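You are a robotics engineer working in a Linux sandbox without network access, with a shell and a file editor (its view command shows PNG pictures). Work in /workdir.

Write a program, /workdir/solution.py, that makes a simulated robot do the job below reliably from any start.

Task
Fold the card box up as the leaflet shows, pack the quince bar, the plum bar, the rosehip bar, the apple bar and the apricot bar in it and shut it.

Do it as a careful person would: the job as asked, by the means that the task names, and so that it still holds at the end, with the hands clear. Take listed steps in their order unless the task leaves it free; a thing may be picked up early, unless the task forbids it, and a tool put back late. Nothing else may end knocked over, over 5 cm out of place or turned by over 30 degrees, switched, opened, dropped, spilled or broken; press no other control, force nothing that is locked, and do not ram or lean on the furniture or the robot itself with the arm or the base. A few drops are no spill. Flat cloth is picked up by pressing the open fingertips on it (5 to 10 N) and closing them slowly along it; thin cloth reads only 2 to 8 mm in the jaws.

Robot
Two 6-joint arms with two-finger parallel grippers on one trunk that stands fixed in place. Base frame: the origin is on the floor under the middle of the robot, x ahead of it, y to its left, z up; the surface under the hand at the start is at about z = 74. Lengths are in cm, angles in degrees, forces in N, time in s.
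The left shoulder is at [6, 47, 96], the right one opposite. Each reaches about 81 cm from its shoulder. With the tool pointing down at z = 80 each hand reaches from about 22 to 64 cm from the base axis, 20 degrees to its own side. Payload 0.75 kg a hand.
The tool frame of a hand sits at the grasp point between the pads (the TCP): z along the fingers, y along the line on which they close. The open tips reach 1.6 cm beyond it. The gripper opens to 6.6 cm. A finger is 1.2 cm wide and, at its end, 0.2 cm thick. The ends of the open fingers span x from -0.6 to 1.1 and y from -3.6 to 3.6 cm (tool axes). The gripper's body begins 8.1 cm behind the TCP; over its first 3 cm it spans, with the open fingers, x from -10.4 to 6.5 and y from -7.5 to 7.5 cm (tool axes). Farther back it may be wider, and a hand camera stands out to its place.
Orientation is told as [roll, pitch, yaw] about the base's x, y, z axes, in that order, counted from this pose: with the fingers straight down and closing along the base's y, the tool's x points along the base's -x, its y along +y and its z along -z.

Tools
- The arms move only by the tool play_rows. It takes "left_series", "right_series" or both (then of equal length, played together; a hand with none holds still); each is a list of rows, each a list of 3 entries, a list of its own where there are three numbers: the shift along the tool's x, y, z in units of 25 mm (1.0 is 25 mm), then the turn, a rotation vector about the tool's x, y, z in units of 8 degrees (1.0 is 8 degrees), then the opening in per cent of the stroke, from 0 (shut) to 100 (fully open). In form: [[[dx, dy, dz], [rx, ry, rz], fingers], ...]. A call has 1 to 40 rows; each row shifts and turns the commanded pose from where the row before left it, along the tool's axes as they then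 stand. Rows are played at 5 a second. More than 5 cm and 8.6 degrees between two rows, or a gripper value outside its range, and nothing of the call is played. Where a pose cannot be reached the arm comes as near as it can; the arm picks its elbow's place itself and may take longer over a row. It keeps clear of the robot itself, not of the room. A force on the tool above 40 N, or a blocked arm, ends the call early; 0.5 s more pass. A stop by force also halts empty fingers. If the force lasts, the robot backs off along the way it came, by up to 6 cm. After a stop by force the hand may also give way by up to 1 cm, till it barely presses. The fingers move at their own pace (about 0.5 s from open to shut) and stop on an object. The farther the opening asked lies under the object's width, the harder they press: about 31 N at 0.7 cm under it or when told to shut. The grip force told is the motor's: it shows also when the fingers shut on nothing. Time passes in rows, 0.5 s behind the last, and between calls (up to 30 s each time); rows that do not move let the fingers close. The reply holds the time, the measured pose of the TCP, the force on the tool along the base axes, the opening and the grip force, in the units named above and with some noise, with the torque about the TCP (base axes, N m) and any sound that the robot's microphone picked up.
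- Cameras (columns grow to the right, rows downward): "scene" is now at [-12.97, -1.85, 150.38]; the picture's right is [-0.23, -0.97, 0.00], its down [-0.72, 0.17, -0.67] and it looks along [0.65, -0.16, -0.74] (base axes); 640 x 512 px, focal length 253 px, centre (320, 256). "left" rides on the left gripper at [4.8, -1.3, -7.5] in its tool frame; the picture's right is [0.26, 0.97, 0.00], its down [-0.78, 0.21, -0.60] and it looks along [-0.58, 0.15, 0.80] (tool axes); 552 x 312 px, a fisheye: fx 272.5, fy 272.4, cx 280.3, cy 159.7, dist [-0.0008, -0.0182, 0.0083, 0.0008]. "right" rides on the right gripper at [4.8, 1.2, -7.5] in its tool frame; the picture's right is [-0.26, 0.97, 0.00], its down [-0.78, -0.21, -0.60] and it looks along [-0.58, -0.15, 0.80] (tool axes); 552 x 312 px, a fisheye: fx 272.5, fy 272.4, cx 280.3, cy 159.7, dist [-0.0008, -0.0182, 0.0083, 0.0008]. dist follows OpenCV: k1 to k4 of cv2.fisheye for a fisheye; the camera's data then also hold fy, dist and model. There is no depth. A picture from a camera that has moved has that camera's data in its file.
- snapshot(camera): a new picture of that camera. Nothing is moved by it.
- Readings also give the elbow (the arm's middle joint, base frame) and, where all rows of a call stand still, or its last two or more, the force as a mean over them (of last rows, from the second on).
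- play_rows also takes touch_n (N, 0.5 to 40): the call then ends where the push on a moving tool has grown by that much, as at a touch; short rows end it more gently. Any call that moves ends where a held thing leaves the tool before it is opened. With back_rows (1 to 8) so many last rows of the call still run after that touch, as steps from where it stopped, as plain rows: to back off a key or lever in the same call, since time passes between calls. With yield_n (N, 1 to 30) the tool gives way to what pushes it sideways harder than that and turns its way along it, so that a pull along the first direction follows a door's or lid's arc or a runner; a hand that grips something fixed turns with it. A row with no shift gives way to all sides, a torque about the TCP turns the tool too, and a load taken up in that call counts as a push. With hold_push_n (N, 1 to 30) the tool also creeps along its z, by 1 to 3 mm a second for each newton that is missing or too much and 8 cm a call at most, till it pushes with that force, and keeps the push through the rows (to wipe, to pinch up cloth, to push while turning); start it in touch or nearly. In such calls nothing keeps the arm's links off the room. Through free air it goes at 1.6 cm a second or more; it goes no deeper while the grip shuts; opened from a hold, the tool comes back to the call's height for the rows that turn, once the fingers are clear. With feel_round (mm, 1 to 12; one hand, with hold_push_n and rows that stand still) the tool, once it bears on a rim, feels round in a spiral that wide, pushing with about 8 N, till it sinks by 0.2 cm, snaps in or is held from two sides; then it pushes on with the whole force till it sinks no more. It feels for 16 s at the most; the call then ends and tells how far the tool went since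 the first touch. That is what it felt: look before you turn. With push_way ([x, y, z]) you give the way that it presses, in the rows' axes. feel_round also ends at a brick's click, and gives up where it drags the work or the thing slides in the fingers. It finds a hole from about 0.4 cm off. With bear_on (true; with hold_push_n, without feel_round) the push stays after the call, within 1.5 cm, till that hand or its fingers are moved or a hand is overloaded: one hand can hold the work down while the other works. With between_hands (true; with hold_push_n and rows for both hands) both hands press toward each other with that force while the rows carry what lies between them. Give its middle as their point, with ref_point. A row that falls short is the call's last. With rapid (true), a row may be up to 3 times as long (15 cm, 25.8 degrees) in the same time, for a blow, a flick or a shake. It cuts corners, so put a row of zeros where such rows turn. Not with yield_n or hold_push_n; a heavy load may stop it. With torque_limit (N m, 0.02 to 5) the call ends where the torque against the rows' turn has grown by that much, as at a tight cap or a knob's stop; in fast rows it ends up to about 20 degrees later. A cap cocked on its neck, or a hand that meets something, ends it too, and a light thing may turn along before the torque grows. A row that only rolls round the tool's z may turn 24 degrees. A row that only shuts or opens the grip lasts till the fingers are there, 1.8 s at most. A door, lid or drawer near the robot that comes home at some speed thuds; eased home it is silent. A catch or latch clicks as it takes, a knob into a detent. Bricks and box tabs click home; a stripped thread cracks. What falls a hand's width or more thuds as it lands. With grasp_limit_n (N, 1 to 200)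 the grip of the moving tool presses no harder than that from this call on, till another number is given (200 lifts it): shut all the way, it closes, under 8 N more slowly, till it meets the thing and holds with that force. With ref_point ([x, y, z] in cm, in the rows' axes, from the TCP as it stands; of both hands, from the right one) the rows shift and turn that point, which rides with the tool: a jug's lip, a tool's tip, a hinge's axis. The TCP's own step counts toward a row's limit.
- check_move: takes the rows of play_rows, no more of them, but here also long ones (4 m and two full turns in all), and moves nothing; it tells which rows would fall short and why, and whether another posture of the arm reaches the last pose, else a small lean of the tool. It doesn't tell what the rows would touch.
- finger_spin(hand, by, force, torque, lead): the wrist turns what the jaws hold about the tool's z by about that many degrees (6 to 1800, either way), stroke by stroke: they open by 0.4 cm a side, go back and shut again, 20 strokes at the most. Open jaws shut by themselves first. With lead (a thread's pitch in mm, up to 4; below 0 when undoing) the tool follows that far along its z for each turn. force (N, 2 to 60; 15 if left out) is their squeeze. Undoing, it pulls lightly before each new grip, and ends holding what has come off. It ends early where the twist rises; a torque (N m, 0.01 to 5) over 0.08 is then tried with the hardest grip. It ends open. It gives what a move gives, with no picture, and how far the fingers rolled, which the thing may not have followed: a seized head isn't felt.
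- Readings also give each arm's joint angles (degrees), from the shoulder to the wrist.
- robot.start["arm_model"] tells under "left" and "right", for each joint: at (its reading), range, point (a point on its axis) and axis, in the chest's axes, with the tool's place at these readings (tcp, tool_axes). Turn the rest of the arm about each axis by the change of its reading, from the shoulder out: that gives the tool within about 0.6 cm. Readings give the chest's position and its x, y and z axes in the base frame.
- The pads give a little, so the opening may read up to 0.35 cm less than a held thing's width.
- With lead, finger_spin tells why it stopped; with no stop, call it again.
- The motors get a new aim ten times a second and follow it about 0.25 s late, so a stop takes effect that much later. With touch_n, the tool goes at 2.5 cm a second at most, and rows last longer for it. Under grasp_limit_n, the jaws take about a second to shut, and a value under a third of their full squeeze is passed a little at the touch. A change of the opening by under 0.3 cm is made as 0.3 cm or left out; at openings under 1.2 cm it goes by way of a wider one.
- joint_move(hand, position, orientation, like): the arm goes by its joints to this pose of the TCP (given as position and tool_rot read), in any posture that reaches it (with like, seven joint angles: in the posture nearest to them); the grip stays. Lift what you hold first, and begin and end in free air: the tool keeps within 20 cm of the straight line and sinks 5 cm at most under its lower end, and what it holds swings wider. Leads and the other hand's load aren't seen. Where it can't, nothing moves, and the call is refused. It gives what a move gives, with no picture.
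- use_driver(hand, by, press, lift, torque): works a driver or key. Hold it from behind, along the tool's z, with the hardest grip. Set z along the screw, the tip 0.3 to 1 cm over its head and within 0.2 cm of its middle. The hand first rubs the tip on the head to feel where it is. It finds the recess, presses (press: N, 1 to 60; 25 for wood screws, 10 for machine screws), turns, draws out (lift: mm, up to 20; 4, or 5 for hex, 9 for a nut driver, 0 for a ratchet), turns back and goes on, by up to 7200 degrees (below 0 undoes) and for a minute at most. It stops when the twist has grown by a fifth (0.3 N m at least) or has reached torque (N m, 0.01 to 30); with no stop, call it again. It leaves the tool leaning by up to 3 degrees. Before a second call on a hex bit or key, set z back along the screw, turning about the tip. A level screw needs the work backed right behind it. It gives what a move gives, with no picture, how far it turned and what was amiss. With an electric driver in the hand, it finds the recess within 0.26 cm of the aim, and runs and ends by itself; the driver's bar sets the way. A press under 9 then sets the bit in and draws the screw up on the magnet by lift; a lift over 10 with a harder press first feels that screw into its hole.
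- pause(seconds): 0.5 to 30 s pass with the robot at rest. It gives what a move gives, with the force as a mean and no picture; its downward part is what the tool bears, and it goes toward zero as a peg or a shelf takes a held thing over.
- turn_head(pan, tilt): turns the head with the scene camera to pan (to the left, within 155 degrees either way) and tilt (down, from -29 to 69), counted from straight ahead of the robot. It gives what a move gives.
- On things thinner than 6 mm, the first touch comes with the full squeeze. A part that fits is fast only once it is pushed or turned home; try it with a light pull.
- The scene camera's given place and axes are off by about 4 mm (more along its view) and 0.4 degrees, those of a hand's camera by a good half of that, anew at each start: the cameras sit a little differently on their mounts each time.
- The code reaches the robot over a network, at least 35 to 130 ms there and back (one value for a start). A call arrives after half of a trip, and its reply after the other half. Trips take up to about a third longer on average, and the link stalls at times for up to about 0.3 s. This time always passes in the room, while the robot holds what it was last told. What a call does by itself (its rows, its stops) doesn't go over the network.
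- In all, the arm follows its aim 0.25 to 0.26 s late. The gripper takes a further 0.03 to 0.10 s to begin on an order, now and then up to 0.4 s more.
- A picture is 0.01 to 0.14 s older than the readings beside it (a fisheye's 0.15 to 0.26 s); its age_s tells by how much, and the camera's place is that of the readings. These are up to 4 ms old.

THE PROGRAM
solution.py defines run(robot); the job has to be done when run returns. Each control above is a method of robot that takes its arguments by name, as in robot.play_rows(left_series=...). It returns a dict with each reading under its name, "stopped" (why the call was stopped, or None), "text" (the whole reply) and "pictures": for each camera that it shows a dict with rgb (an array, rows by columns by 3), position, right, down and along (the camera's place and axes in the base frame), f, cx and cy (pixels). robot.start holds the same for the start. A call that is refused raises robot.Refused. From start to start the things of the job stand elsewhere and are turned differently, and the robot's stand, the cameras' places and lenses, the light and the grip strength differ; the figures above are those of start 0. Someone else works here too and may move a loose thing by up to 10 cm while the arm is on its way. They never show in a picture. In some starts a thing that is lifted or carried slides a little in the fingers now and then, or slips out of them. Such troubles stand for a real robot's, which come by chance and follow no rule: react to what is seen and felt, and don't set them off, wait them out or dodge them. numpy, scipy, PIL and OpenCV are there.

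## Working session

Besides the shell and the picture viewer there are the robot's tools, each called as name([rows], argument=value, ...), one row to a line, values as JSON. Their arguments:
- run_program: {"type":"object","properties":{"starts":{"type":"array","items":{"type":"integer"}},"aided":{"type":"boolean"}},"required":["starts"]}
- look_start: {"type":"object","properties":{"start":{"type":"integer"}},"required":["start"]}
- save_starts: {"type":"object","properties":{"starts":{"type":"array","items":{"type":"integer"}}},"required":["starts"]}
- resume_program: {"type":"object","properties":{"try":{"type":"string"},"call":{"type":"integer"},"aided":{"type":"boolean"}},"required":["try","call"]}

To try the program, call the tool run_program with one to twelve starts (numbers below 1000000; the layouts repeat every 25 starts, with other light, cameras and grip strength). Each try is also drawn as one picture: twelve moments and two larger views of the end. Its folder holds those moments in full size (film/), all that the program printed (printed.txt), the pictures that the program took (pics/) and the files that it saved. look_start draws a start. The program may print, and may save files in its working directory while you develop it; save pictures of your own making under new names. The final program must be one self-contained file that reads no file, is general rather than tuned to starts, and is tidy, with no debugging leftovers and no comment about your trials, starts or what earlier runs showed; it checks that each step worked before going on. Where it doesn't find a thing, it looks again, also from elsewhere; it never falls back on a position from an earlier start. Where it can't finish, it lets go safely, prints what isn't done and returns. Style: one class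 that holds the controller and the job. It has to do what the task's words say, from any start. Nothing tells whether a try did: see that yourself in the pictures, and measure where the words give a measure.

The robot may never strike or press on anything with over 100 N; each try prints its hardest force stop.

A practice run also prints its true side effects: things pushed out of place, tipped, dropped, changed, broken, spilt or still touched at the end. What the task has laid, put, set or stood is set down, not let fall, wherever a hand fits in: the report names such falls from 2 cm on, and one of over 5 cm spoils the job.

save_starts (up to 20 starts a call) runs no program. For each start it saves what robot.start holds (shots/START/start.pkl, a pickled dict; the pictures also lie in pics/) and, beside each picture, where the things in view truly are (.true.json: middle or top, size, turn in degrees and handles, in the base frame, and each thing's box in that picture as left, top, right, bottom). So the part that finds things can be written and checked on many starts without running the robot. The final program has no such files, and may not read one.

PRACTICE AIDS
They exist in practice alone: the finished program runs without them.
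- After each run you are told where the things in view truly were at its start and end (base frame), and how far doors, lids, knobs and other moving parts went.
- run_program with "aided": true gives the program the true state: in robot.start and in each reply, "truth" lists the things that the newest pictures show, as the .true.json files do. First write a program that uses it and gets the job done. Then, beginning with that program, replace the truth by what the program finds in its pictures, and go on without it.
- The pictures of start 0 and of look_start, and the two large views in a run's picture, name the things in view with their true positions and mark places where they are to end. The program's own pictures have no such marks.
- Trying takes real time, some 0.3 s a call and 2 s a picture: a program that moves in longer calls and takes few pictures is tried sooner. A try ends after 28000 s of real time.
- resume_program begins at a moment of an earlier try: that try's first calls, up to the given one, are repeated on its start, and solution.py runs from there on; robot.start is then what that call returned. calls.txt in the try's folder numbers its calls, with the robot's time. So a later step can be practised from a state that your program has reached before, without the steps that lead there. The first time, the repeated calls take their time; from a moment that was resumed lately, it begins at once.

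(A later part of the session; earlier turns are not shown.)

View /workdir/runs/081_start309/film.png

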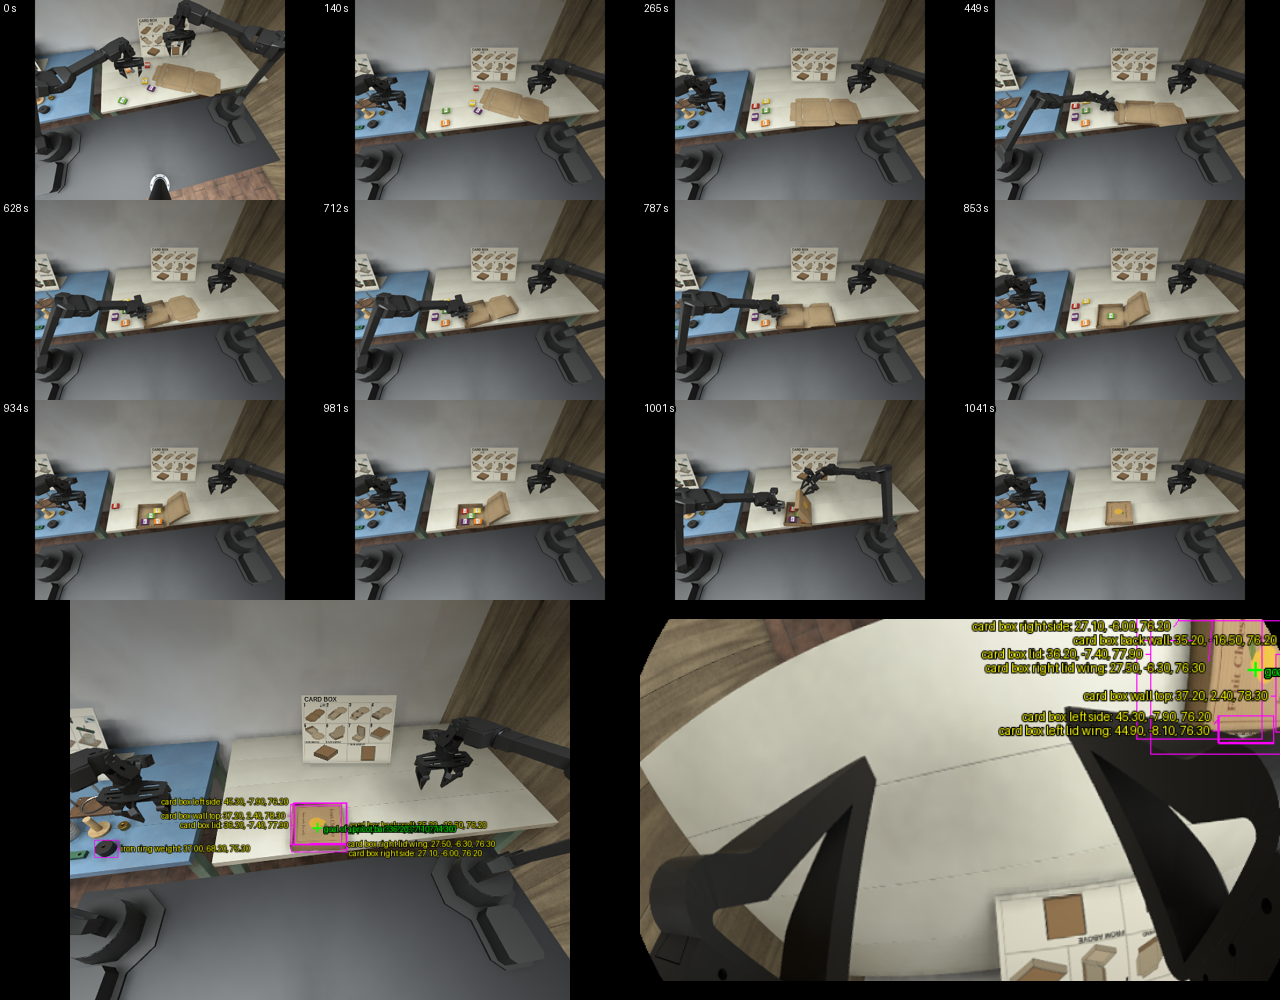

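run_program(starts=[314,315,316,317,318,319,320])

```text
start 314: the program ran to its end; ended at 1104 s after 536 calls; force stops 0; side effects: lt plum bar broken; lt apricot bar broken; picture: runs/082_start314/film.png
truly, at the start (base frame, cm): card box middle [51.1, -21.3, 74.1], turned 173.0 degrees; quince bar middle [34.6, 9.0, 74.9], turned -85.0 degrees; card box inside top [51.1, -21.4, 74.3], turned 173.0 degrees; plum bar middle [30.3, -6.6, 74.9], turned 31.0 degrees; rosehip bar middle [37.1, 1.9, 74.9], turned -95.0 degrees; apple bar middle [41.2, 20.5, 74.9], turned 74.0 degrees; apricot bar middle [46.0, 4.0, 74.9], turned 70.0 degrees; card box right front ear middle [41.4, -8.1, 74.1], turned to 0.0 degrees (shut 90.0, open 0.0); card box inner wall middle [53.1, -4.9, 74.1], turned to 0.0 degrees (shut 90.0, open 0.0); card box right side middle [40.0, -19.9, 74.1], turned to 0.0 degrees (shut 90.0, open 0.0); card box wall top middle [52.8, -7.2, 74.1], turned to 0.0 degrees (shut 90.0, open 0.0); card box right back ear middle [38.6, -31.5, 74.1], turned to 0.0 degrees (shut 90.0, open 0.0); card box front wall middle [52.5, -9.6, 74.1], turned to -0.0 degrees (shut 90.0, open 0.0); card box back wall middle [49.7, -32.9, 74.1], turned to -0.0 degrees (shut 90.0, open 0.0); card box right lid wing middle [38.2, -43.1, 74.1], turned to 0.0 degrees (shut 90.0, open 0.0); card box lid middle [48.4, -44.0, 74.1], turned to 0.0 degrees (shut 90.0, open 0.0)
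truly, at the end (base frame, cm): card box middle [38.5, -4.7, 74.1], turned 174.0 degrees; quince bar middle [39.2, -5.8, 75.2], turned -180.0 degrees; card box inside top [38.4, -4.9, 74.3], turned 174.0 degrees; plum bar middle [33.3, -7.1, 78.2], turned -6.0 degrees; rosehip bar middle [33.2, -8.5, 76.6], turned -6.0 degrees; apricot bar middle [33.2, -8.8, 75.0], turned 174.0 degrees; card box back wall middle [37.5, -14.5, 76.2], turned to 85.6 degrees (shut 90.0, open 0.0); card box right back ear middle [30.7, -13.3, 76.2], turned to 89.1 degrees (shut 90.0, open 0.0); card box left back ear middle [44.3, -14.7, 76.2], turned to 89.1 degrees (shut 90.0, open 0.0); card box wall top middle [39.4, 4.6, 78.3], turned to 80.3 degrees (shut 90.0, open 0.0); card box lid flap middle [39.3, 3.2, 80.5], turned to 101.3 degrees (shut 90.0, open 0.0); card box front wall middle [39.5, 4.9, 76.2], turned to 89.4 degrees (shut 90.0, open 0.0); card box inner wall middle [39.4, 4.2, 76.4], turned to 98.5 degrees (shut 90.0, open 0.0); card box lid middle [38.4, -5.7, 80.2], turned to 82.2 degrees (shut 90.0, open 0.0); iron ring weight middle [32.0, 73.2, 75.3], turned -90.0 degrees; card box right lid wing middle [29.7, -4.2, 78.7], turned to 86.5 degrees (shut 90.0, open 0.0)
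truly, parts that move: card box right front ear turns from 90 (shut) to 0 (open) degrees: 0 at the start, -27.8 to 152 on the way, 89.5 at the end; card box inner wall turns from 90 (shut) to 0 (open) degrees: 0 at the start, 0 to 109.6 on the way, 98.5 at the end; card box right side turns from 90 (shut) to 0 (open) degrees: 0 at the start, 0 to 147.6 on the way, 88.4 at the end; card box wall top turns from 90 (shut) to 0 (open) degrees: 0 at the start, 0 to 97.8 on the way, 80.3 at the end; card box right back ear turns from 90 (shut) to 0 (open) degrees: 0 at the start, -27.8 to 152.6 on the way, 89.1 at the end; card box front wall turns from 90 (shut) to 0 (open) degrees: -0 at the start, -15.1 to 90.8 on the way, 89.4 at the end; card box back wall turns from 90 (shut) to 0 (open) degrees: -0 at the start, -1.6 to 90.6 on the way, 85.6 at the end; card box right lid wing turns from 90 (shut) to 0 (open) degrees: 0 at the start, 0 to 126.6 on the way, 86.5 at the end
Trouble with the step 'pack the bars': a bar slipped from the fingers.
Trouble with the step 'shut the box': the lid did not stay shut.
Trouble with the step 'shut the box': the lid did not stay shut.
Trouble with the step 'shut the box': the lid did not stay shut.
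Trouble with the step 'shut the box': the lid did not stay shut.
Trouble with the step 'shut the box': the lid did not stay shut.
Not done: shut the box.

start 315: the program ran to its end; ended at 979 s after 491 calls; force stops 0; side effects: none; picture: runs/082_start315/film.png
truly, at the start (base frame, cm): card box middle [40.7, -23.7, 74.1], turned -173.0 degrees; quince bar middle [28.3, 7.6, 74.9], turned -56.0 degrees; card box inside top [40.7, -23.8, 74.3], turned -173.0 degrees; plum bar middle [37.0, 8.1, 74.9], turned -3.0 degrees; rosehip bar middle [58.7, -7.9, 74.9], turned 152.0 degrees; apple bar middle [44.4, 24.5, 74.9], turned -28.0 degrees; apricot bar middle [50.8, 6.2, 74.9], turned 85.0 degrees; card box inner wall middle [38.6, -7.3, 74.1], turned to 0.0 degrees (shut 90.0, open 0.0); card box right side middle [29.6, -25.1, 74.1], turned to 0.0 degrees (shut 90.0, open 0.0); card box wall top middle [38.9, -9.7, 74.1], turned to 0.0 degrees (shut 90.0, open 0.0); card box front wall middle [39.2, -12.0, 74.1], turned to -0.0 degrees (shut 90.0, open 0.0); card box right front ear middle [28.1, -13.3, 74.1], turned to 0.0 degrees (shut 90.0, open 0.0); card box back wall middle [42.2, -35.3, 74.1], turned to -0.0 degrees (shut 90.0, open 0.0); card box right back ear middle [31.1, -36.7, 74.1], turned to 0.0 degrees (shut 90.0, open 0.0); card box left side middle [51.8, -22.2, 74.1], turned to 0.0 degrees (shut 90.0, open 0.0); card box left front ear middle [50.3, -10.4, 74.1], turned to 0.0 degrees (shut 90.0, open 0.0)
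truly, at the end (base frame, cm): card box middle [36.1, -7.7, 74.1], turned 172.0 degrees; quince bar middle [36.2, -8.1, 75.2], turned 171.0 degrees; card box inside top [36.1, -7.9, 74.3], turned 172.0 degrees; plum bar middle [30.7, -12.2, 75.2], turned 172.0 degrees; rosehip bar middle [41.2, -4.0, 75.2], turned 172.0 degrees; apricot bar middle [39.9, -13.6, 75.2], turned -8.0 degrees; card box back wall middle [34.7, -17.3, 76.2], turned to 90.0 degrees (shut 90.0, open 0.0); card box left back ear middle [41.6, -18.0, 76.2], turned to 89.5 degrees (shut 90.0, open 0.0); card box right back ear middle [28.0, -16.0, 76.2], turned to 89.5 degrees (shut 90.0, open 0.0); card box lid middle [36.0, -8.2, 77.9], turned to 92.2 degrees (shut 90.0, open 0.0); card box wall top middle [37.4, 1.5, 78.3], turned to 79.6 degrees (shut 90.0, open 0.0); card box left lid wing middle [44.8, -9.3, 76.3], turned to 87.3 degrees (shut 90.0, open 0.0); card box left side middle [45.2, -9.0, 76.2], turned to 89.2 degrees (shut 90.0, open 0.0); card box right lid wing middle [27.4, -6.8, 76.3], turned to 87.3 degrees (shut 90.0, open 0.0); card box front wall middle [37.5, 1.8, 76.2], turned to 89.4 degrees (shut 90.0, open 0.0); card box right side middle [27.0, -6.4, 76.2], turned to 89.2 degrees (shut 90.0, open 0.0)
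truly, parts that move: card box inner wall turns from 90 (shut) to 0 (open) degrees: 0 at the start, 0 to 110.3 on the way, 99.3 at the end; card box right side turns from 90 (shut) to 0 (open) degrees: 0 at the start, 0 to 146.1 on the way, 89.2 at the end; card box wall top turns from 90 (shut) to 0 (open) degrees: 0 at the start, 0 to 97.8 on the way, 79.6 at the end; card box front wall turns from 90 (shut) to 0 (open) degrees: -0 at the start, -15.2 to 91.4 on the way, 89.4 at the end; card box right front ear turns from 90 (shut) to 0 (open) degrees: 0 at the start, -23.7 to 152.1 on the way, 89.5 at the end; card box back wall turns from 90 (shut) to 0 (open) degrees: -0 at the start, -1.1 to 90.6 on the way, 90 at the end; card box right back ear turns from 90 (shut) to 0 (open) degrees: 0 at the start, -24 to 152.4 on the way, 89.5 at the end; card box left side turns from 90 (shut) to 0 (open) degrees: 0 at the start, 0 to 140.4 on the way, 89.2 at the end
The box is folded, packed and shut.

start 316: the program ran to its end; ended at 956 s after 486 calls; force stops 0; side effects: none; picture: runs/082_start316/film.png
truly, at the start (base frame, cm): card box middle [45.4, -26.1, 74.1], turned 179.0 degrees; quince bar middle [33.8, -1.1, 74.9], turned -170.0 degrees; card box inside top [45.4, -26.3, 74.3], turned 179.0 degrees; plum bar middle [31.1, 21.5, 74.9], turned 170.0 degrees; rosehip bar middle [46.3, -1.9, 74.9], turned -64.0 degrees; apple bar middle [57.0, 0.3, 74.9], turned 28.0 degrees; apricot bar middle [42.6, 19.4, 74.9], turned -117.0 degrees; card box back wall middle [45.1, -37.8, 74.1], turned to -0.0 degrees (shut 90.0, open 0.0); card box right side middle [34.2, -25.8, 74.1], turned to 0.0 degrees (shut 90.0, open 0.0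); card box left side middle [56.6, -26.4, 74.1], turned to 0.0 degrees (shut 90.0, open 0.0); card box front wall middle [45.7, -14.4, 74.1], turned to -0.0 degrees (shut 90.0, open 0.0); card box right back ear middle [33.9, -37.5, 74.1], turned to 0.0 degrees (shut 90.0, open 0.0); card box wall top middle [45.8, -12.0, 74.1], turned to 0.0 degrees (shut 90.0, open 0.0); card box left back ear middle [56.3, -38.0, 74.1], turned to 0.0 degrees (shut 90.0, open 0.0); card box right front ear middle [34.5, -13.9, 74.1], turned to 0.0 degrees (shut 90.0, open 0.0); card box left front ear middle [56.9, -14.5, 74.1], turned to 0.0 degrees (shut 90.0, open 0.0)
truly, at the end (base frame, cm): card box middle [35.1, -6.9, 74.1], turned 173.0 degrees; card box inside top [35.1, -7.0, 74.3], turned 173.0 degrees; rosehip bar middle [40.2, -2.9, 75.2], turned 173.0 degrees; card box back wall middle [33.9, -16.4, 76.2], turned to 90.3 degrees (shut 90.0, open 0.0); card box lid middle [35.1, -7.3, 77.9], turned to 92.0 degrees (shut 90.0, open 0.0); card box wall top middle [36.3, 2.4, 78.3], turned to 79.6 degrees (shut 90.0, open 0.0); iron ring weight middle [32.0, 73.2, 75.3], turned -90.0 degrees; card box front wall middle [36.4, 2.7, 76.2], turned to 89.4 degrees (shut 90.0, open 0.0); card box left lid wing middle [43.8, -8.2, 76.3], turned to 87.3 degrees (shut 90.0, open 0.0); card box inner wall middle [36.3, 2.0, 76.4], turned to 99.2 degrees (shut 90.0, open 0.0); card box right lid wing middle [26.4, -6.0, 76.3], turned to 87.3 degrees (shut 90.0, open 0.0); card box left side middle [44.2, -8.0, 76.2], turned to 89.2 degrees (shut 90.0, open 0.0); card box right side middle [26.0, -5.7, 76.2], turned to 89.2 degrees (shut 90.0, open 0.0)
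truly, parts that move: card box back wall turns from 90 (shut) to 0 (open) degrees: -0 at the start, -1.8 to 90.6 on the way, 90.3 at the end; card box right side turns from 90 (shut) to 0 (open) degrees: 0 at the start, 0 to 150.8 on the way, 89.2 at the end; card box left side turns from 90 (shut) to 0 (open) degrees: 0 at the start, 0 to 141.6 on the way, 89.2 at the end; card box front wall turns from 90 (shut) to 0 (open) degrees: -0 at the start, -16.1 to 91.2 on the way, 89.4 at the end; card box right back ear turns from 90 (shut) to 0 (open) degrees: 0 at the start, -45.8 to 152.1 on the way, 89.7 at the end; card box wall top turns from 90 (shut) to 0 (open) degrees: 0 at the start, 0 to 97.6 on the way, 79.6 at the end; card box left back ear turns from 90 (shut) to 0 (open) degrees: 0 at the start, -15.9 to 151.1 on the way, 89.7 at the end; card box right front ear turns from 90 (shut) to 0 (open) degrees: 0 at the start, -45.8 to 150.4 on the way, 89.5 at the end
The box is folded, packed and shut.

start 317: the program ran to its end; ended at 920 s after 455 calls; force stops 0; side effects: none; picture: runs/082_start317/film.png
truly, at the start (base frame, cm): card box middle [39.1, -7.8, 74.1], turned -157.0 degrees; quince bar middle [28.5, 38.4, 74.9], turned 13.0 degrees; card box inside top [39.2, -8.0, 74.3], turned -157.0 degrees; plum bar middle [28.1, 20.6, 74.9], turned 16.0 degrees; rosehip bar middle [50.7, 30.2, 74.9], turned 154.0 degrees; apple bar middle [39.4, 19.3, 74.9], turned 113.0 degrees; apricot bar middle [51.6, 16.4, 74.9], turned 176.0 degrees; card box right front ear middle [24.2, -1.1, 74.1], turned to 0.0 degrees (shut 90.0, open 0.0); card box right side middle [28.8, -12.1, 74.1], turned to 0.0 degrees (shut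 90.0, open 0.0); card box front wall middle [34.6, 3.0, 74.1], turned to -0.0 degrees (shut 90.0, open 0.0); card box wall top middle [33.7, 5.2, 74.1], turned to 0.0 degrees (shut 90.0, open 0.0); card box inner wall middle [32.8, 7.4, 74.1], turned to 0.0 degrees (shut 90.0, open 0.0); card box right back ear middle [33.2, -22.9, 74.1], turned to 0.0 degrees (shut 90.0, open 0.0); card box left front ear middle [44.9, 7.4, 74.1], turned to 0.0 degrees (shut 90.0, open 0.0); card box back wall middle [43.6, -18.7, 74.1], turned to -0.0 degrees (shut 90.0, open 0.0); card box left side middle [49.5, -3.5, 74.1], turned to 0.0 degrees (shut 90.0, open 0.0)
truly, at the end (base frame, cm): quince bar middle [40.2, -3.5, 75.2], turned 174.0 degrees; card box inside top [35.2, -7.0, 74.3], turned 174.0 degrees; card box back wall middle [34.1, -16.5, 76.2], turned to 90.1 degrees (shut 90.0, open 0.0); card box lid middle [35.1, -7.3, 77.9], turned to 92.1 degrees (shut 90.0, open 0.0); card box wall top middle [36.2, 2.4, 78.3], turned to 80.0 degrees (shut 90.0, open 0.0); card box left lid wing middle [43.9, -8.1, 76.3], turned to 87.3 degrees (shut 90.0, open 0.0); card box right lid wing middle [26.4, -6.2, 76.3], turned to 87.3 degrees (shut 90.0, open 0.0); card box left side middle [44.3, -7.9, 76.2], turned to 89.2 degrees (shut 90.0, open 0.0); card box right side middle [26.1, -5.8, 76.2], turned to 89.2 degrees (shut 90.0, open 0.0); card box inner wall middle [36.2, 2.1, 76.4], turned to 98.8 degrees (shut 90.0, open 0.0)
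truly, parts that move: card box right front ear turns from 90 (shut) to 0 (open) degrees: 0 at the start, -24.2 to 150.5 on the way, 89.5 at the end; card box right side turns from 90 (shut) to 0 (open) degrees: 0 at the start, 0 to 146.2 on the way, 89.2 at the end; card box front wall turns from 90 (shut) to 0 (open) degrees: -0 at the start, -12.2 to 91 on the way, 89.4 at the end; card box wall top turns from 90 (shut) to 0 (open) degrees: 0 at the start, 0 to 97.4 on the way, 80 at the end; card box inner wall turns from 90 (shut) to 0 (open) degrees: 0 at the start, 0 to 109.4 on the way, 98.8 at the end; card box right back ear turns from 90 (shut) to 0 (open) degrees: 0 at the start, -24.4 to 151.6 on the way, 89.6 at the end; card box left front ear turns from 90 (shut) to 0 (open) degrees: 0 at the start, -18.6 to 151.5 on the way, 89.5 at the end; card box back wall turns from 90 (shut) to 0 (open) degrees: -0 at the start, -1 to 90.6 on the way, 90.1 at the end
The box is folded, packed and shut.

start 318: the program ran to its end; ended at 1094 s after 540 calls; force stops 0; side effects: none; picture: runs/082_start318/film.png
truly, at the start (base frame, cm): card box middle [38.7, -26.9, 74.1], turned 152.0 degrees; quince bar middle [31.6, 13.6, 74.9], turned -121.0 degrees; card box inside top [38.6, -27.1, 74.3], turned 152.0 degrees; plum bar middle [43.0, 19.7, 74.9], turned -18.0 degrees; rosehip bar middle [33.9, -3.6, 74.9], turned 101.0 degrees; apple bar middle [41.7, 7.8, 74.9], turned 43.0 degrees; apricot bar middle [53.3, 1.7, 74.9], turned -10.0 degrees; card box left side middle [48.6, -32.2, 74.1], turned to 0.0 degrees (shut 90.0, open 0.0); card box left back ear middle [43.1, -42.4, 74.1], turned to 0.0 degrees (shut 90.0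, open 0.0); card box left front ear middle [54.1, -21.6, 74.1], turned to 0.0 degrees (shut 90.0, open 0.0); card box back wall middle [33.2, -37.3, 74.1], turned to -0.0 degrees (shut 90.0, open 0.0); card box front wall middle [44.2, -16.5, 74.1], turned to -0.0 degrees (shut 90.0, open 0.0); card box wall top middle [45.3, -14.4, 74.1], turned to 0.0 degrees (shut 90.0, open 0.0); leaflet middle [69.1, -37.0, 87.3], turned -91.0 degrees; card box inner wall middle [46.4, -12.4, 74.1], turned to 0.0 degrees (shut 90.0, open 0.0); card box right side middle [28.8, -21.7, 74.1], turned to 0.0 degrees (shut 90.0, open 0.0)
truly, at the end (base frame, cm): card box inside top [35.7, -7.2, 74.3], turned 174.0 degrees; plum bar middle [39.7, -12.1, 75.2], turned 175.0 degrees; rosehip bar middle [40.6, -3.0, 75.2], turned -5.0 degrees; card box back wall middle [34.8, -16.6, 76.2], turned to 90.1 degrees (shut 90.0, open 0.0); card box left back ear middle [41.7, -17.0, 76.2], turned to 89.6 degrees (shut 90.0, open 0.0); card box lid middle [35.7, -7.5, 78.1], turned to 91.1 degrees (shut 90.0, open 0.0); leaflet middle [69.1, -37.0, 87.3], turned -91.0 degrees; card box wall top middle [36.7, 2.3, 78.3], turned to 79.6 degrees (shut 90.0, open 0.0); iron ring weight middle [32.0, 73.2, 75.3], turned -90.0 degrees; card box front wall middle [36.7, 2.6, 76.2], turned to 89.4 degrees (shut 90.0, open 0.0); card box right lid wing middle [27.0, -6.4, 76.5], turned to 87.2 degrees (shut 90.0, open 0.0); card box right side middle [26.6, -6.1, 76.2], turned to 89.1 degrees (shut 90.0, open 0.0); card box inner wall middle [36.6, 1.9, 76.4], turned to 99.3 degrees (shut 90.0, open 0.0); card box left lid wing middle [44.5, -8.1, 76.5], turned to 87.2 degrees (shut 90.0, open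 0.0); card box left side middle [44.9, -7.9, 76.2], turned to 89.1 degrees (shut 90.0, open 0.0); card box lid flap middle [36.6, 1.2, 76.3], turned to 101.5 degrees (shut 90.0, open 0.0)
truly, parts that move: card box left side turns from 90 (shut) to 0 (open) degrees: 0 at the start, 0 to 143.8 on the way, 89.1 at the end; card box left back ear turns from 90 (shut) to 0 (open) degrees: 0 at the start, -17.8 to 153.2 on the way, 89.6 at the end; card box left front ear turns from 90 (shut) to 0 (open) degrees: 0 at the start, -19.5 to 151.6 on the way, 89.5 at the end; card box back wall turns from 90 (shut) to 0 (open) degrees: -0 at the start, -1.9 to 90.6 on the way, 90.1 at the end; card box front wall turns from 90 (shut) to 0 (open) degrees: -0 at the start, -23.8 to 90.7 on the way, 89.4 at the end; card box wall top turns from 90 (shut) to 0 (open) degrees: 0 at the start, 0 to 97.3 on the way, 79.6 at the end; card box inner wall turns from 90 (shut) to 0 (open) degrees: 0 at the start, 0 to 109.9 on the way, 99.3 at the end; card box right side turns from 90 (shut) to 0 (open) degrees: 0 at the start, 0 to 145.8 on the way, 89.1 at the end
Trouble with the step 'fold the near side': the left hand did not get hold of the blank.
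Trouble with the step 'fold the near side': the left hand did not get hold of the blank.
The box is folded, packed and shut.

start 319: the program ran to its end; ended at 963 s after 492 calls; force stops 0; side effects: none; picture: runs/082_start319/film.png
truly, at the start (base frame, cm): card box middle [33.5, -26.0, 74.1], turned -176.0 degrees; quince bar middle [49.8, -4.8, 74.9], turned 49.0 degrees; card box inside top [33.5, -26.1, 74.3], turned -176.0 degrees; plum bar middle [36.0, 5.4, 74.9], turned -70.0 degrees; rosehip bar middle [30.3, 18.6, 74.9], turned 21.0 degrees; apple bar middle [46.9, 11.2, 74.9], turned 21.0 degrees; apricot bar middle [58.1, 8.3, 74.9], turned -157.0 degrees; card box front wall middle [32.8, -14.3, 74.1], turned to -0.0 degrees (shut 90.0, open 0.0); card box wall top middle [32.6, -11.9, 74.1], turned to 0.0 degrees (shut 90.0, open 0.0); card box inner wall middle [32.5, -9.5, 74.1], turned to 0.0 degrees (shut 90.0, open 0.0); card box right front ear middle [21.6, -14.8, 74.1], turned to 0.0 degrees (shut 90.0, open 0.0); card box left front ear middle [43.9, -13.4, 74.1], turned to 0.0 degrees (shut 90.0, open 0.0); card box right side middle [22.3, -26.7, 74.1], turned to 0.0 degrees (shut 90.0, open 0.0); card box left side middle [44.7, -25.3, 74.1], turned to 0.0 degrees (shut 90.0, open 0.0); card box back wall middle [34.2, -37.7, 74.1], turned to -0.0 degrees (shut 90.0, open 0.0); card box right back ear middle [23.0, -38.3, 74.1], turned to 0.0 degrees (shut 90.0, open 0.0)
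truly, at the end (base frame, cm): card box inside top [35.3, -6.3, 74.3], turned 174.0 degrees; plum bar middle [40.3, -2.6, 75.2], turned -4.0 degrees; card box back wall middle [34.3, -15.7, 76.2], turned to 90.4 degrees (shut 90.0, open 0.0); leaflet middle [66.2, -41.3, 87.3], turned -94.0 degrees; card box lid middle [35.2, -6.6, 77.9], turned to 91.8 degrees (shut 90.0, open 0.0); card box wall top middle [36.2, 3.2, 78.3], turned to 80.6 degrees (shut 90.0, open 0.0); iron ring weight middle [32.0, 73.2, 75.3], turned -90.0 degrees; card box front wall middle [36.2, 3.6, 76.2], turned to 89.4 degrees (shut 90.0, open 0.0); card box right lid wing middle [26.5, -5.5, 76.3], turned to 87.3 degrees (shut 90.0, open 0.0); card box left side middle [44.4, -7.0, 76.2], turned to 89.3 degrees (shut 90.0, open 0.0); card box right side middle [26.1, -5.2, 76.2], turned to 89.3 degrees (shut 90.0, open 0.0); card box inner wall middle [36.2, 2.8, 76.3], turned to 98.2 degrees (shut 90.0, open 0.0)
truly, parts that move: card box front wall turns from 90 (shut) to 0 (open) degrees: -0 at the start, -17 to 90.9 on the way, 89.4 at the end; card box wall top turns from 90 (shut) to 0 (open) degrees: 0 at the start, 0 to 97.5 on the way, 80.6 at the end; card box inner wall turns from 90 (shut) to 0 (open) degrees: 0 at the start, 0 to 108.6 on the way, 98.2 at the end; card box right front ear turns from 90 (shut) to 0 (open) degrees: 0 at the start, -27.8 to 150.7 on the way, 89.5 at the end; card box left front ear turns from 90 (shut) to 0 (open) degrees: 0 at the start, -19.8 to 151.9 on the way, 89.5 at the end; card box right side turns from 90 (shut) to 0 (open) degrees: 0 at the start, 0 to 147.9 on the way, 89.3 at the end; card box left side turns from 90 (shut)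 to 0 (open) degrees: 0 at the start, 0 to 144.8 on the way, 89.3 at the end; card box back wall turns from 90 (shut) to 0 (open) degrees: -0 at the start, -1.3 to 90.6 on the way, 90.4 at the end
The box is folded, packed and shut.

start 320: the program ran to its end; ended at 975 s after 489 calls; force stops 0; side effects: none; picture: runs/082_start320/film.png
truly, at the start (base frame, cm): card box middle [35.3, -19.6, 74.1], turned -161.0 degrees; quince bar middle [39.7, 6.9, 74.9], turned -69.0 degrees; card box inside top [35.4, -19.8, 74.3], turned -161.0 degrees; plum bar middle [30.5, 12.5, 74.9], turned 90.0 degrees; rosehip bar middle [50.7, 25.9, 74.9], turned -147.0 degrees; apple bar middle [37.9, 26.9, 74.9], turned -97.0 degrees; apricot bar middle [51.4, -2.4, 74.9], turned -22.0 degrees; card box front wall middle [31.4, -8.5, 74.1], turned to -0.0 degrees (shut 90.0, open 0.0); card box wall top middle [30.7, -6.3, 74.1], turned to 0.0 degrees (shut 90.0, open 0.0); card box inner wall middle [29.9, -4.1, 74.1], turned to 0.0 degrees (shut 90.0, open 0.0); card box right front ear middle [20.8, -12.1, 74.1], turned to 0.0 degrees (shut 90.0, open 0.0); card box left front ear middle [42.0, -4.7, 74.1], turned to 0.0 degrees (shut 90.0, open 0.0); card box right side middle [24.7, -23.3, 74.1], turned to 0.0 degrees (shut 90.0, open 0.0); card box left side middle [45.9, -15.9, 74.1], turned to 0.0 degrees (shut 90.0, open 0.0); card box back wall middle [39.2, -30.7, 74.1], turned to -0.0 degrees (shut 90.0, open 0.0); card box right back ear middle [28.6, -34.3, 74.1], turned to 0.0 degrees (shut 90.0, open 0.0)
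truly, at the end (base frame, cm): card box middle [35.4, -7.2, 74.1], turned 173.0 degrees; quince bar middle [30.1, -11.5, 75.2], turned 173.0 degrees; card box inside top [35.3, -7.4, 74.3], turned 173.0 degrees; plum bar middle [39.2, -12.7, 75.2], turned 172.0 degrees; rosehip bar middle [31.1, -2.3, 75.2], turned 173.0 degrees; apple bar middle [35.4, -7.5, 75.2], turned 173.0 degrees; apricot bar middle [40.6, -3.3, 75.2], turned -7.0 degrees; card box back wall middle [34.1, -16.8, 76.2], turned to 90.4 degrees (shut 90.0, open 0.0); card box right back ear middle [27.4, -15.6, 76.2], turned to 89.7 degrees (shut 90.0, open 0.0); card box lid middle [35.3, -7.7, 77.9], turned to 91.9 degrees (shut 90.0, open 0.0); card box wall top middle [36.6, 2.1, 78.3], turned to 80.7 degrees (shut 90.0, open 0.0); card box left lid wing middle [44.0, -8.6, 76.3], turned to 87.3 degrees (shut 90.0, open 0.0); card box left side middle [44.5, -8.4, 76.2], turned to 89.2 degrees (shut 90.0, open 0.0); card box right lid wing middle [26.6, -6.3, 76.3], turned to 87.3 degrees (shut 90.0, open 0.0); card box front wall middle [36.6, 2.4, 76.2], turned to 89.4 degrees (shut 90.0, open 0.0); card box right side middle [26.3, -6.0, 76.2], turned to 89.3 degrees (shut 90.0, open 0.0)
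truly, parts that move: card box front wall turns from 90 (shut) to 0 (open) degrees: -0 at the start, -14.3 to 91 on the way, 89.4 at the end; card box wall top turns from 90 (shut) to 0 (open) degrees: 0 at the start, 0 to 97.8 on the way, 80.7 at the end; card box inner wall turns from 90 (shut) to 0 (open) degrees: 0 at the start, 0 to 109.2 on the way, 98.2 at the end; card box right front ear turns from 90 (shut) to 0 (open) degrees: 0 at the start, -32 to 152 on the way, 89.5 at the end; card box left front ear turns from 90 (shut) to 0 (open) degrees: 0 at the start, -18.4 to 152.4 on the way, 89.5 at the end; card box right side turns from 90 (shut) to 0 (open) degrees: 0 at the start, 0 to 149.1 on the way, 89.3 at the end; card box left side turns from 90 (shut) to 0 (open) degrees: 0 at the start, 0 to 144.2 on the way, 89.2 at the end; card box back wall turns from 90 (shut) to 0 (open) degrees: -0 at the start, -0.9 to 90.6 on the way, 90.4 at the end
The box is folded, packed and shut.
```

```bash
cd /workdir && sed -n 760,1110p solution.py
```

```text
            if choices:
                guess = best_fold(view, thing(BOX, best.origin, best.axes, guess.angles), [{}, *choices])
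                best = fit([view], guess, (2, 2, 0, 0, 0, 5), dict.fromkeys(CREASES, 4))
            if len(best.matched) > 0.3 * len(silhouette(best, view.position)[0]) and best.doubt[:2].max() < 0.25:
                self.box = thing(BOX, best.origin, best.axes, guess.angles)
                return view
        self.check(False, "the box is not to be seen")

    def see_tipped(self, expected):
        """The box as it hangs from the left hand, with the bends of its lid."""
        view = self.look()
        moves = grid(*[np.arange(-1.5, 1.6, 0.75)] * 2, 0, 0, 0, (-4, -2, 0, 2, 4))
        seen = fit([view], best_move(view, expected, expected.origin, moves, 0.8), (0.8, 0.8, 0.8, 3, 3, 3),
                   dict.fromkeys(CREASES, 2))
        self.check(len(seen.matched) > 80, "the box does not hang as it should")
        return seen

    def see_fold(self, name):
        """How far a plate is folded, as the right hand's camera sees it from above."""
        plate = BOX[name]
        out = np.cross(Z, (BOX[plate.parent] if "ear" in name else plate).axis)
        self.see_box()
        eye, target = at(self.box, plate.middle - 7 * out + 25 * Z), at(self.box, plate.middle - 2 * out)
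        view = self.look_from("right", eye, target)
        bends, reaches = dict.fromkeys(CREASES, 4), (10, 6, 4, 3, 2)
        seen = fit([view], self.box, (0.3, 0.3, 0, 0, 0, 0.5), {**bends, name: 25}, reaches)
        guess = best_fold(view, seen, [{name: a} for a in (self.box.angles.get(name, 0), *range(0, 101, 5))])
        seen = fit([view], guess, (0.3, 0.3, 0, 0, 0, 0.5), bends, reaches)
        self.check(len(seen.matched) > 15, "the box is not where it was")
        self.box.angles[name] = seen.angles[name]
        return seen.angles[name]

    def see_lid(self):
        """How far the lid is swung over: 0 is flat and 180 is shut."""
        self.see_box([lid_angles(opened) for opened in range(0, 181, 6)])
        return self.box.angles["back wall"] + self.box.angles["lid"]

    def see_bars(self):
        """Find the bars, in the box and on the table; gives the head's view."""
        views, found = [], []
        for view in self.look_round():
            views.append(view)
            found, packed = distinct(found + find_bars(view, self.box)), find_packed(views[0], self.box)
            if len(found) + len(packed) == len(WRAPPERS):
                self.packed = packed
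            self.bars = found[:len(WRAPPERS) - len(self.packed)]
            if len(self.bars) + len(self.packed) == len(WRAPPERS):
                break
        return views[0]

    def calibrate(self):
        """Learn the errors of the head's camera and of both arms from the flat blank."""
        self.reply = self.robot.turn_head(pan=-8, tilt=50)
        self.rest(*HANDS)
        self.scene_errors = np.zeros(6)
        view = self.see_box()
        blank, loose = self.box, (5, 5, 5, 15, 15, 15)
        self.scene_errors, _ = camera_errors(lambda _, e: (view.position + e[:3], turn(e[3:]) @ view.axes),
                                             SCENE_ERRORS, blank, [sighting(view, fit([view], blank, loose))])
        for hand, arm in self.arms.items():
            arm.errors, sightings, misfits = np.zeros(18), [], []
            for *p, roll, pitch, yaw in VIEWPOINTS[hand]:
                R = Rotation.from_euler("xyz", (roll, pitch, yaw), degrees=True).as_matrix() @ TOOL_DOWN
                self.fly(**{hand: (np.array(p, float), R)})
                self.wait(0.6)
                view = self.look(hand)
                span = np.linspace(-1, 1, 15) * (11 if len(sightings) < 3 else 4)
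                moves = grid(0, 0, 0, span, span, span[1::3])
                moves[:, 3:] = moves[:, 3:] @ view.axes.T
                guess = best_move(view, blank, view.position, moves, 0.7)
                seen = fit([view], guess, loose, reaches=(14, 10, 6, 4, 3, 2))
                if len(seen.matched) > 60:
                    sightings.append(sighting(view, seen, self.read_joints(hand)))
                    while sightings:
                        arm.errors, misfits = camera_errors(partial(camera_pose, arm), ARM_ERRORS, blank, sightings)
                        if misfits.max() < 7:
                            break
                        del sightings[misfits.argmax()]
            self.rest(hand)
            self.check(len(sightings) >= 5, f"the {hand} hand's camera did not make out the blank")
        self.see_box()
        self.check(norm(self.box.origin - blank.origin) < 0.4, "the blank was moved while the hands looked at it")

    # ------------------------------------------------------------------ bars

    def can_dip(self, hand, p, R, margin):
        """Whether a hand can come down to this pose and stay clear of the robot's deck."""
        rear = min((p + R @ (x, y, -9))[0] for x, y in ((7, 0), (-12, 0), (0, 8), (0, -8)))
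        return rear > 20 + margin and all(self.reaches(hand, p + by, R, 57.5 - margin) for by in (0, 5 * Z, R @ HOVER))

    def grasps(self, hand, bar, tilts=(PACK_TILT, 35, 45), leads=None):
        """Ways (lead, tilt) for a hand to take a bar, the easiest first."""
        ways = []
        for lead in leads or (0, 180, 90, 270, 12, -12, 168, 192, 24, -24, 156, 204, 83, 97, 263, 277):
            for tilt in tilts:
                p, R = bar_grasp(bar, lead, tilt)
                tight = any(clearance(other, p + R @ fingertip(side, 7.4)) < 0.8
                            for other in self.bars if other is not bar for side in (-1, 1))
                cost = abs((lead + 45) % 90 - 45) + 20 * (abs(sin(lead)) > 0.7) + tilt / 2 + 60 * tight
                ways.append((cost + 4 * max(0, stretch(self.arms[hand], p, R) - 54), p, R, lead, tilt))
        for _, p, R, lead, tilt in sorted(ways, key=lambda way: way[0]):
            if self.can_dip(hand, p, R, 0):
                yield lead, tilt

    def packing_grasp(self, bar):
        return next(self.grasps("left", bar, (PACK_TILT,), (0, 180)), None)

    def pick(self, hand, expected, lead, tilt):
        """Take a bar, after a look from above it; tells whether it is in the fingers."""
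        p, R = bar_grasp(expected, lead, tilt)
        self.fly(**{hand: (p + R @ HOVER, R, 100)})
        self.wait(0.6)
        bar = fit_bar(self.look(hand), expected.origin)
        if bar.axes[:, 0] @ expected.axes[:, 0] < 0:
            bar.axes = bar.axes @ turn(180 * Z)
        moved = norm(bar.origin - expected.origin) > 1.5 or bar.axes[:, 0] @ expected.axes[:, 0] < cos(25)
        if bar.score < 0.75 or moved:
            return False
        p, R = bar_grasp(bar, lead, tilt)
        self.move(1.5, **{hand: [(p + 3 * Z, R), (p, R), (p, R)]})
        if self.pose(hand)[0][2] < p[2] + 0.8:
            self.grip(hand, 0, grasp_limit_n=6)
            if abs(self.width(hand) - (5.7 if abs(sin(lead)) > 0.7 else 4.3)) < 0.7:
                return True
            self.grip(hand, 100)
        self.shift(hand, 6 * Z)
        return False

    def set_down(self, hand, p, R, way):
        """Carry the bar in the fingers low over the table, then by way of these offsets to a pose, and let it go."""
        self.shift(hand, 3.5 * Z)
        self.fly(**{hand: (p + way[0], R)})
        self.check(self.width(hand) > 3.5, "a bar slipped from the fingers")
        self.move(1.5, **{hand: [(p + by, R) for by in way[1:]] + [(p + Z, R), (p, R), (p, R, 0, -1.5 * Z)]})
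        self.check(self.width(hand) > 3.5, "a bar slipped from the fingers")
        self.grip(hand, min(100, (self.width(hand) + 0.7) / STROKE * 100))
        self.shift(hand, 7 * Z)

    def free_place(self, hand, view, lead, tilt):
        """A tool pose that sets a bar down beside the work, or for the right hand where the left can take it."""
        x, y = PLAN[..., 0], PLAN[..., 1]
        zone = (x > 27) & (x < 53) & ((y > PARK_LINE + 0.5) & (y < 36) if hand == "left" else (y > -8) & (y < 16))
        room = bare_table(view, [self.box, *self.bars])
        cost = PLAN @ (0.25, 1, 0) if hand == "left" else np.linalg.norm(PLAN[..., :2] - (40, 4), axis=2)
        cost, free = cost + 6 * np.maximum(0, 5.4 - room), zone & (room > 4.6)
        for place in PLAN[free][np.argsort(cost[free])][:600:3]:
            away = heading(self.outward(hand, place) @ TOOL_DOWN) - 90
            for way in (180, away, away - 25, away + 25) if hand == "left" else (away, away + 25, away - 25):
                bar = thing(BAR, place, turn(Z * way))
                if all(self.can_dip(hand, *bar_grasp(bar, 0, lean), 1.2) for lean in (tilt, PACK_TILT)):
                    return bar_grasp(bar, 0, tilt)
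        self.check(False, "there is no free place for a bar")

    def park(self, bars, view):
        """Move one of these bars to where the left hand can pack it, or for a start into its reach."""
        for hand in HANDS:
            for bar in sorted(bars, key=lambda bar: -bar.origin[1]):
                way = next(self.grasps(hand, bar), None)
                if way:
                    goal = self.free_place(hand, view, *way)
                    if self.pick(hand, bar, *way):
                        self.set_down(hand, *goal, [3.5 * Z])
                    self.rest(hand)
                    return
        self.check(False, "a bar is out of reach")

    def clear_work_area(self):
        for _ in range(14):
            view = self.see_bars()
            astray = [bar for bar in self.bars if bar.origin[1] < PARK_LINE or not self.packing_grasp(bar)]
            if not astray:
                return
            self.park(astray, view)
        self.check(False, "bars still lie where the box is to be folded")

    def free_slot(self):
        """The next place in the box for a bar: on the floor, or if no room is left there, on another bar."""
        taken = np.reshape(self.packed, (-1, 2))
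        for slot in SLOTS:
            gaps = np.abs(taken - slot)
            if np.all((gaps[:, 0] > 4) & (gaps[:, 1] > 3) | (gaps[:, 0] > 6.5) | (gaps[:, 1] > 6.5)):
                return np.r_[slot, 0.3]
        return np.r_[min(taken, key=lambda place: np.linalg.norm(SLOTS - place, axis=1).min()), 2.1]

    def pack(self):
        for _ in range(14):
            self.see_box()
            view = self.see_bars()
            if len(self.packed) == len(WRAPPERS):
                return
            self.check(self.bars, "a bar is not to be seen")
            ready = [bar for bar in self.bars if self.packing_grasp(bar)]
            if not ready:
                self.park(self.bars, view)
                continue
            bar, slot = min(ready, key=lambda bar: bar.origin[1]), self.free_slot()
            outside = self.box.axes @ Y * (14.5 - slot[1])
            if self.pick("left", bar, *self.packing_grasp(bar)):
                self.set_down("left", *bar_grasp(thing(BAR, at(self.box, slot), self.box.axes), 180, PACK_TILT),
                              [outside + (3.8 - slot[2]) * Z, outside + (5.9 - slot[2]) * Z, (5.9 - slot[2]) * Z])
                self.packed.append(slot[:2])
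            self.rest("left")
        self.check(False, "not all bars are in the box")
    # ------------------------------------------------------------------ holding the box

    def wedge_pose(self, beyond, height, width=STROKE):
        """The left hand's pose with its lower fingertip this far beyond the inner wall's free edge."""
        R = tool_axes(self.box.axes @ (-Y * cos(42) - Z * sin(42)), -Z)
        return at(self.box, 1, 18.25 + beyond, height) - R @ fingertip(1, width), R

    def draw_near(self):
        """Drag the blank under a fingertip till the left hand reaches its front edge."""
        for _ in range(6):
            edge, yaw = at(self.box, 0, 18.25, 0), heading(self.box.axes)
            if self.reaches("left", *self.wedge_pose(1.5, 6), 56) and edge[0] > 32 and abs(yaw) < 28 and edge[1] > -12:
                return
            goal = thing(BOX, (38, -19, TABLE), turn(-3 * Z))

            def outcome(spot):
                it = self.box
                for left in range(8, 0, -1):
                    arm, step = it.axes @ (spot + 8.5 * Y), (at(goal, spot) - at(it, spot)) / left
                    spin = turn(np.degrees(np.cross(arm, step)) / (arm @ arm + 14.5 ** 2))
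                    it = thing(BOX, *swung((it.origin + step, it.axes), at(it, spot) + step, spin))
                return abs(heading(it.axes) + 3)

            spots = [spot for spot in grid((-5, 0, 5), np.arange(-21, 8, 3.5), 0) if not -15 < spot[1] < -8.5]
            spots = [spot for spot in spots if all(self.reaches("right", point, self.outward("right", point), 55)
                                                   for point in (at(self.box, spot), at(goal, spot)))]
            self.check(spots, "the blank is out of reach")
            spot = min(spots, key=outcome)
            a, b = at(self.box, spot + 0.3 * Z), at(goal, spot + 0.3 * Z)
            self.press("right", a, self.outward("right", a), 0, 10)
            R = self.outward("right", b)
            push = -10 * Z + 4 * unit(b - a)
            self.move(0.8, right=[(*self.aim("right"), 0, push), (b - R @ fingertip(), R, 0, push)])
            self.shift("right", 8 * Z)
            self.rest("right")
            self.see_box()
        self.check(False, "the blank could not be drawn within reach")

    def take_inner_wall(self):
        """While the right hand holds the floor down, the left gets a finger under the front edge and pinches it."""
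        self.see_box()
        self.draw_near()
        self.press("right", at(self.box, 1, 0, 0.3), self.outward("right", self.box.origin), 0, 15)
        self.fly(left=(*self.wedge_pose(1.5, 6), 100))
        self.box = thing(BOX, *self.sighted("left"), self.box.angles)
        v = self.box.axes @ Y

        def stop(beyond, height, ahead=0, down=0):
            return (*self.wedge_pose(beyond, height), 100, -ahead * v - down * Z)

        self.move(left=[stop(1.2, 0.8)])
        self.move(0.25, left=[stop(1, 0.2, 0, 2), stop(0, 0.2, 2, 2), stop(0, 0.2, 7, 1)])
        self.move(0.25, left=[stop(0, 0.2, 7), stop(0, 1.2, 7, -1), stop(0.2, 1.2), stop(0.9, 1.2),
                              stop(0.7, 0.2, 0, 3), stop(0, 0.2, 3, 3), stop(-0.7, 0.2, 7, 3)])
        self.move(0.3, left=[stop(-1, 0.3, 5), stop(-3.5, 1.8, 4, -2)])
        self.move(0.4, left=[(*self.wedge_pose(-3.5, 1.8, 0.3), 0)])
        self.grip("left", 0, grasp_limit_n=200)
        self.shift("right", 8 * Z)
        self.rest("right")
        self.check(self.width("left") > 0.1, "the left hand did not get hold of the blank")
        self.box.angles.update(HANDLE_BENDS)
        self.handle = self.aim("left")

    def sighted(self, hand):
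        """The box's pose as a hand's own camera sees it."""
        self.wait(0.6)
        seen = fit([self.look(hand)], self.box, (0.3, 0.3, 0, 0, 0, 0.5), dict.fromkeys(CREASES, 3), (10, 6, 4, 3, 2))
        self.check(len(seen.matched) > 15, "the box is not where it was")
        return seen.origin, seen.axes

    def take_front_wall(self):
        """The left hand pinches the locked front wall from above."""
        self.see_box()
        R = tool_axes(self.box.axes @ (X * sin(15) - Z * cos(15)), self.box.axes @ Y)
        p = at(self.box, 0, 9.33, 1.5) - R @ fingertip()
        self.fly(left=(p + 6 * Z, R, 55))
        self.move(left=[(p, R)])
        self.grip("left", 0, grasp_limit_n=200)
        self.check(0.5 < self.width("left") < 1.3, "the left hand did not get hold of the front wall")
        self.handle = p, R

    def place(self, x, y, yaw):
        """The left hand takes the box, unless it has it, and brings it to this place; gives the view of it."""
        for _ in range(4):
            if not self.handle:
                self.take_front_wall() if self.box.angles.get("inner wall", 0) > 80 else self.take_inner_wall()
            goal, (p, R) = np.array([x, y, TABLE]), self.handle
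            p1, R1 = swung((p + goal - self.box.origin, R), goal, turn(Z * yaw) @ self.box.axes.T)
            self.move(1.5, 4, left=[(p + Z, R), (p1 + Z, R1), (p1, R1)])
            self.handle, self.box = (p1, R1), thing(BOX, goal, turn(Z * yaw), self.box.angles)
            view = self.see_box()
            if self.width("left") < 0.1:
                self.let_go("left")
            elif norm(self.box.origin - goal) < 1.3 and abs(heading(self.box.axes) - yaw) < 3.5:
                return view
        self.check(False, "the box could not be put in place")

    # ------------------------------------------------------------------ folding

    def pinch_upright(self, tipped, plate, crease, out, lean, flip):
        """The left hand tips the box; the right pinches a plate that sticks out and stands it up as the box sinks."""
        self.move(left=[tipped(t)[0] for t in (0.2, 0.5, 1)])
        R, t = frames(self.see_tipped(tipped(1)[1]))[BOX[plate].parent]
        parent = thing(BOX, t, R)
        now = max(0, self.box.angles.get(plate, 0))
        start, (along, face) = max(38, now), (turn(BOX[plate].axis * now) @ way for way in (out, Z))
        p, R = pinch_pose(parent, crease + 0.7 * face, out, start, DEEP_PINCH, lean, flip, 5)
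        ahead = p + parent.axes @ (4.5 * along + 1.5 * face)
        self.fly(right=(ahead - 3 * R[:, 2] + 2 * Z, R, 75))
        self.move(1, right=[(ahead, R), (p, R)])
        self.move(0.5, right=[(*pinch_pose(parent, crease, out, start, DEEP_PINCH, lean, flip, 1.5), 23)])
        self.grip("right", 0, grasp_limit_n=200)
        self.check(self.width("right") > 0.1, f"the right hand did not get hold of the {plate}")
        parts = np.linspace(0, 1, 12)[1:]
        self.move(3, 8, left=[tipped(1 - t)[0] for t in parts],
                  right=[pinch_pose(tipped(1 - t)[1], crease + 0.2 * Z, out, start + (90 - start) * t,
                                    DEEP_PINCH, lean, flip) for t in parts])

    def shift_pinch(self, name, held):
        """A deeply pinched plate is given a first set, so that it stays up while the fingers move toward its edge."""
        self.move(right=[held(fold, DEEP_PINCH) for fold in range(95, 116, 5)])
        self.wait(3)
        self.move(3, 7, right=[held(fold, DEEP_PINCH) for fold in (108, 101, 94, 88)])
        self.grip("right", 22)
        self.move(right=[held(88)])
        self.grip("right", 0)
        self.check(self.width("right") > 0.1, f"the {name} slipped from the fingers")

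    def tipping(self, pivot, axis, angle):
        """For a part of the way, the left hand's pose and the box, as they tip about a line on the table."""
        def tipped(part):
            swing = at(self.box, pivot, 0), turn(self.box.axes @ axis * angle * part)
            box = thing(BOX, *swung((self.box.origin, self.box.axes), *swing), self.box.angles)
            return swung(self.handle, *swing), box
        return tipped

    def fold_side(self, name, place, flip):
        """Card springs back to three fifths of its fold, so a side is taken far beyond upright and held there."""
        self.place(*place)
        box, (p, R), out = self.box, self.handle, np.cross(Z, BOX[name].axis)
        crease, straight = BOX[name].crease - 2 * Y, turn(box.axes @ X * -24) @ R
        tip = swung((p + R @ fingertip(), R), at(box, 0, 9.67, 0.15), turn(box.axes @ X * -16))[0]
        rolling = self.tipping(-out[:2] * (13.25 if out[0] < 0 else 11.5), BOX[name].axis, 26)

        def tipped(part):
            it, ease = rolling(part)[1], 1 - (1 - part) ** 2
            it.angles.update({crease: angle * (1 - ease) + 3 * ease for crease, angle in HANDLE_BENDS.items()})
            it.angles["front wall"] = 13
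```

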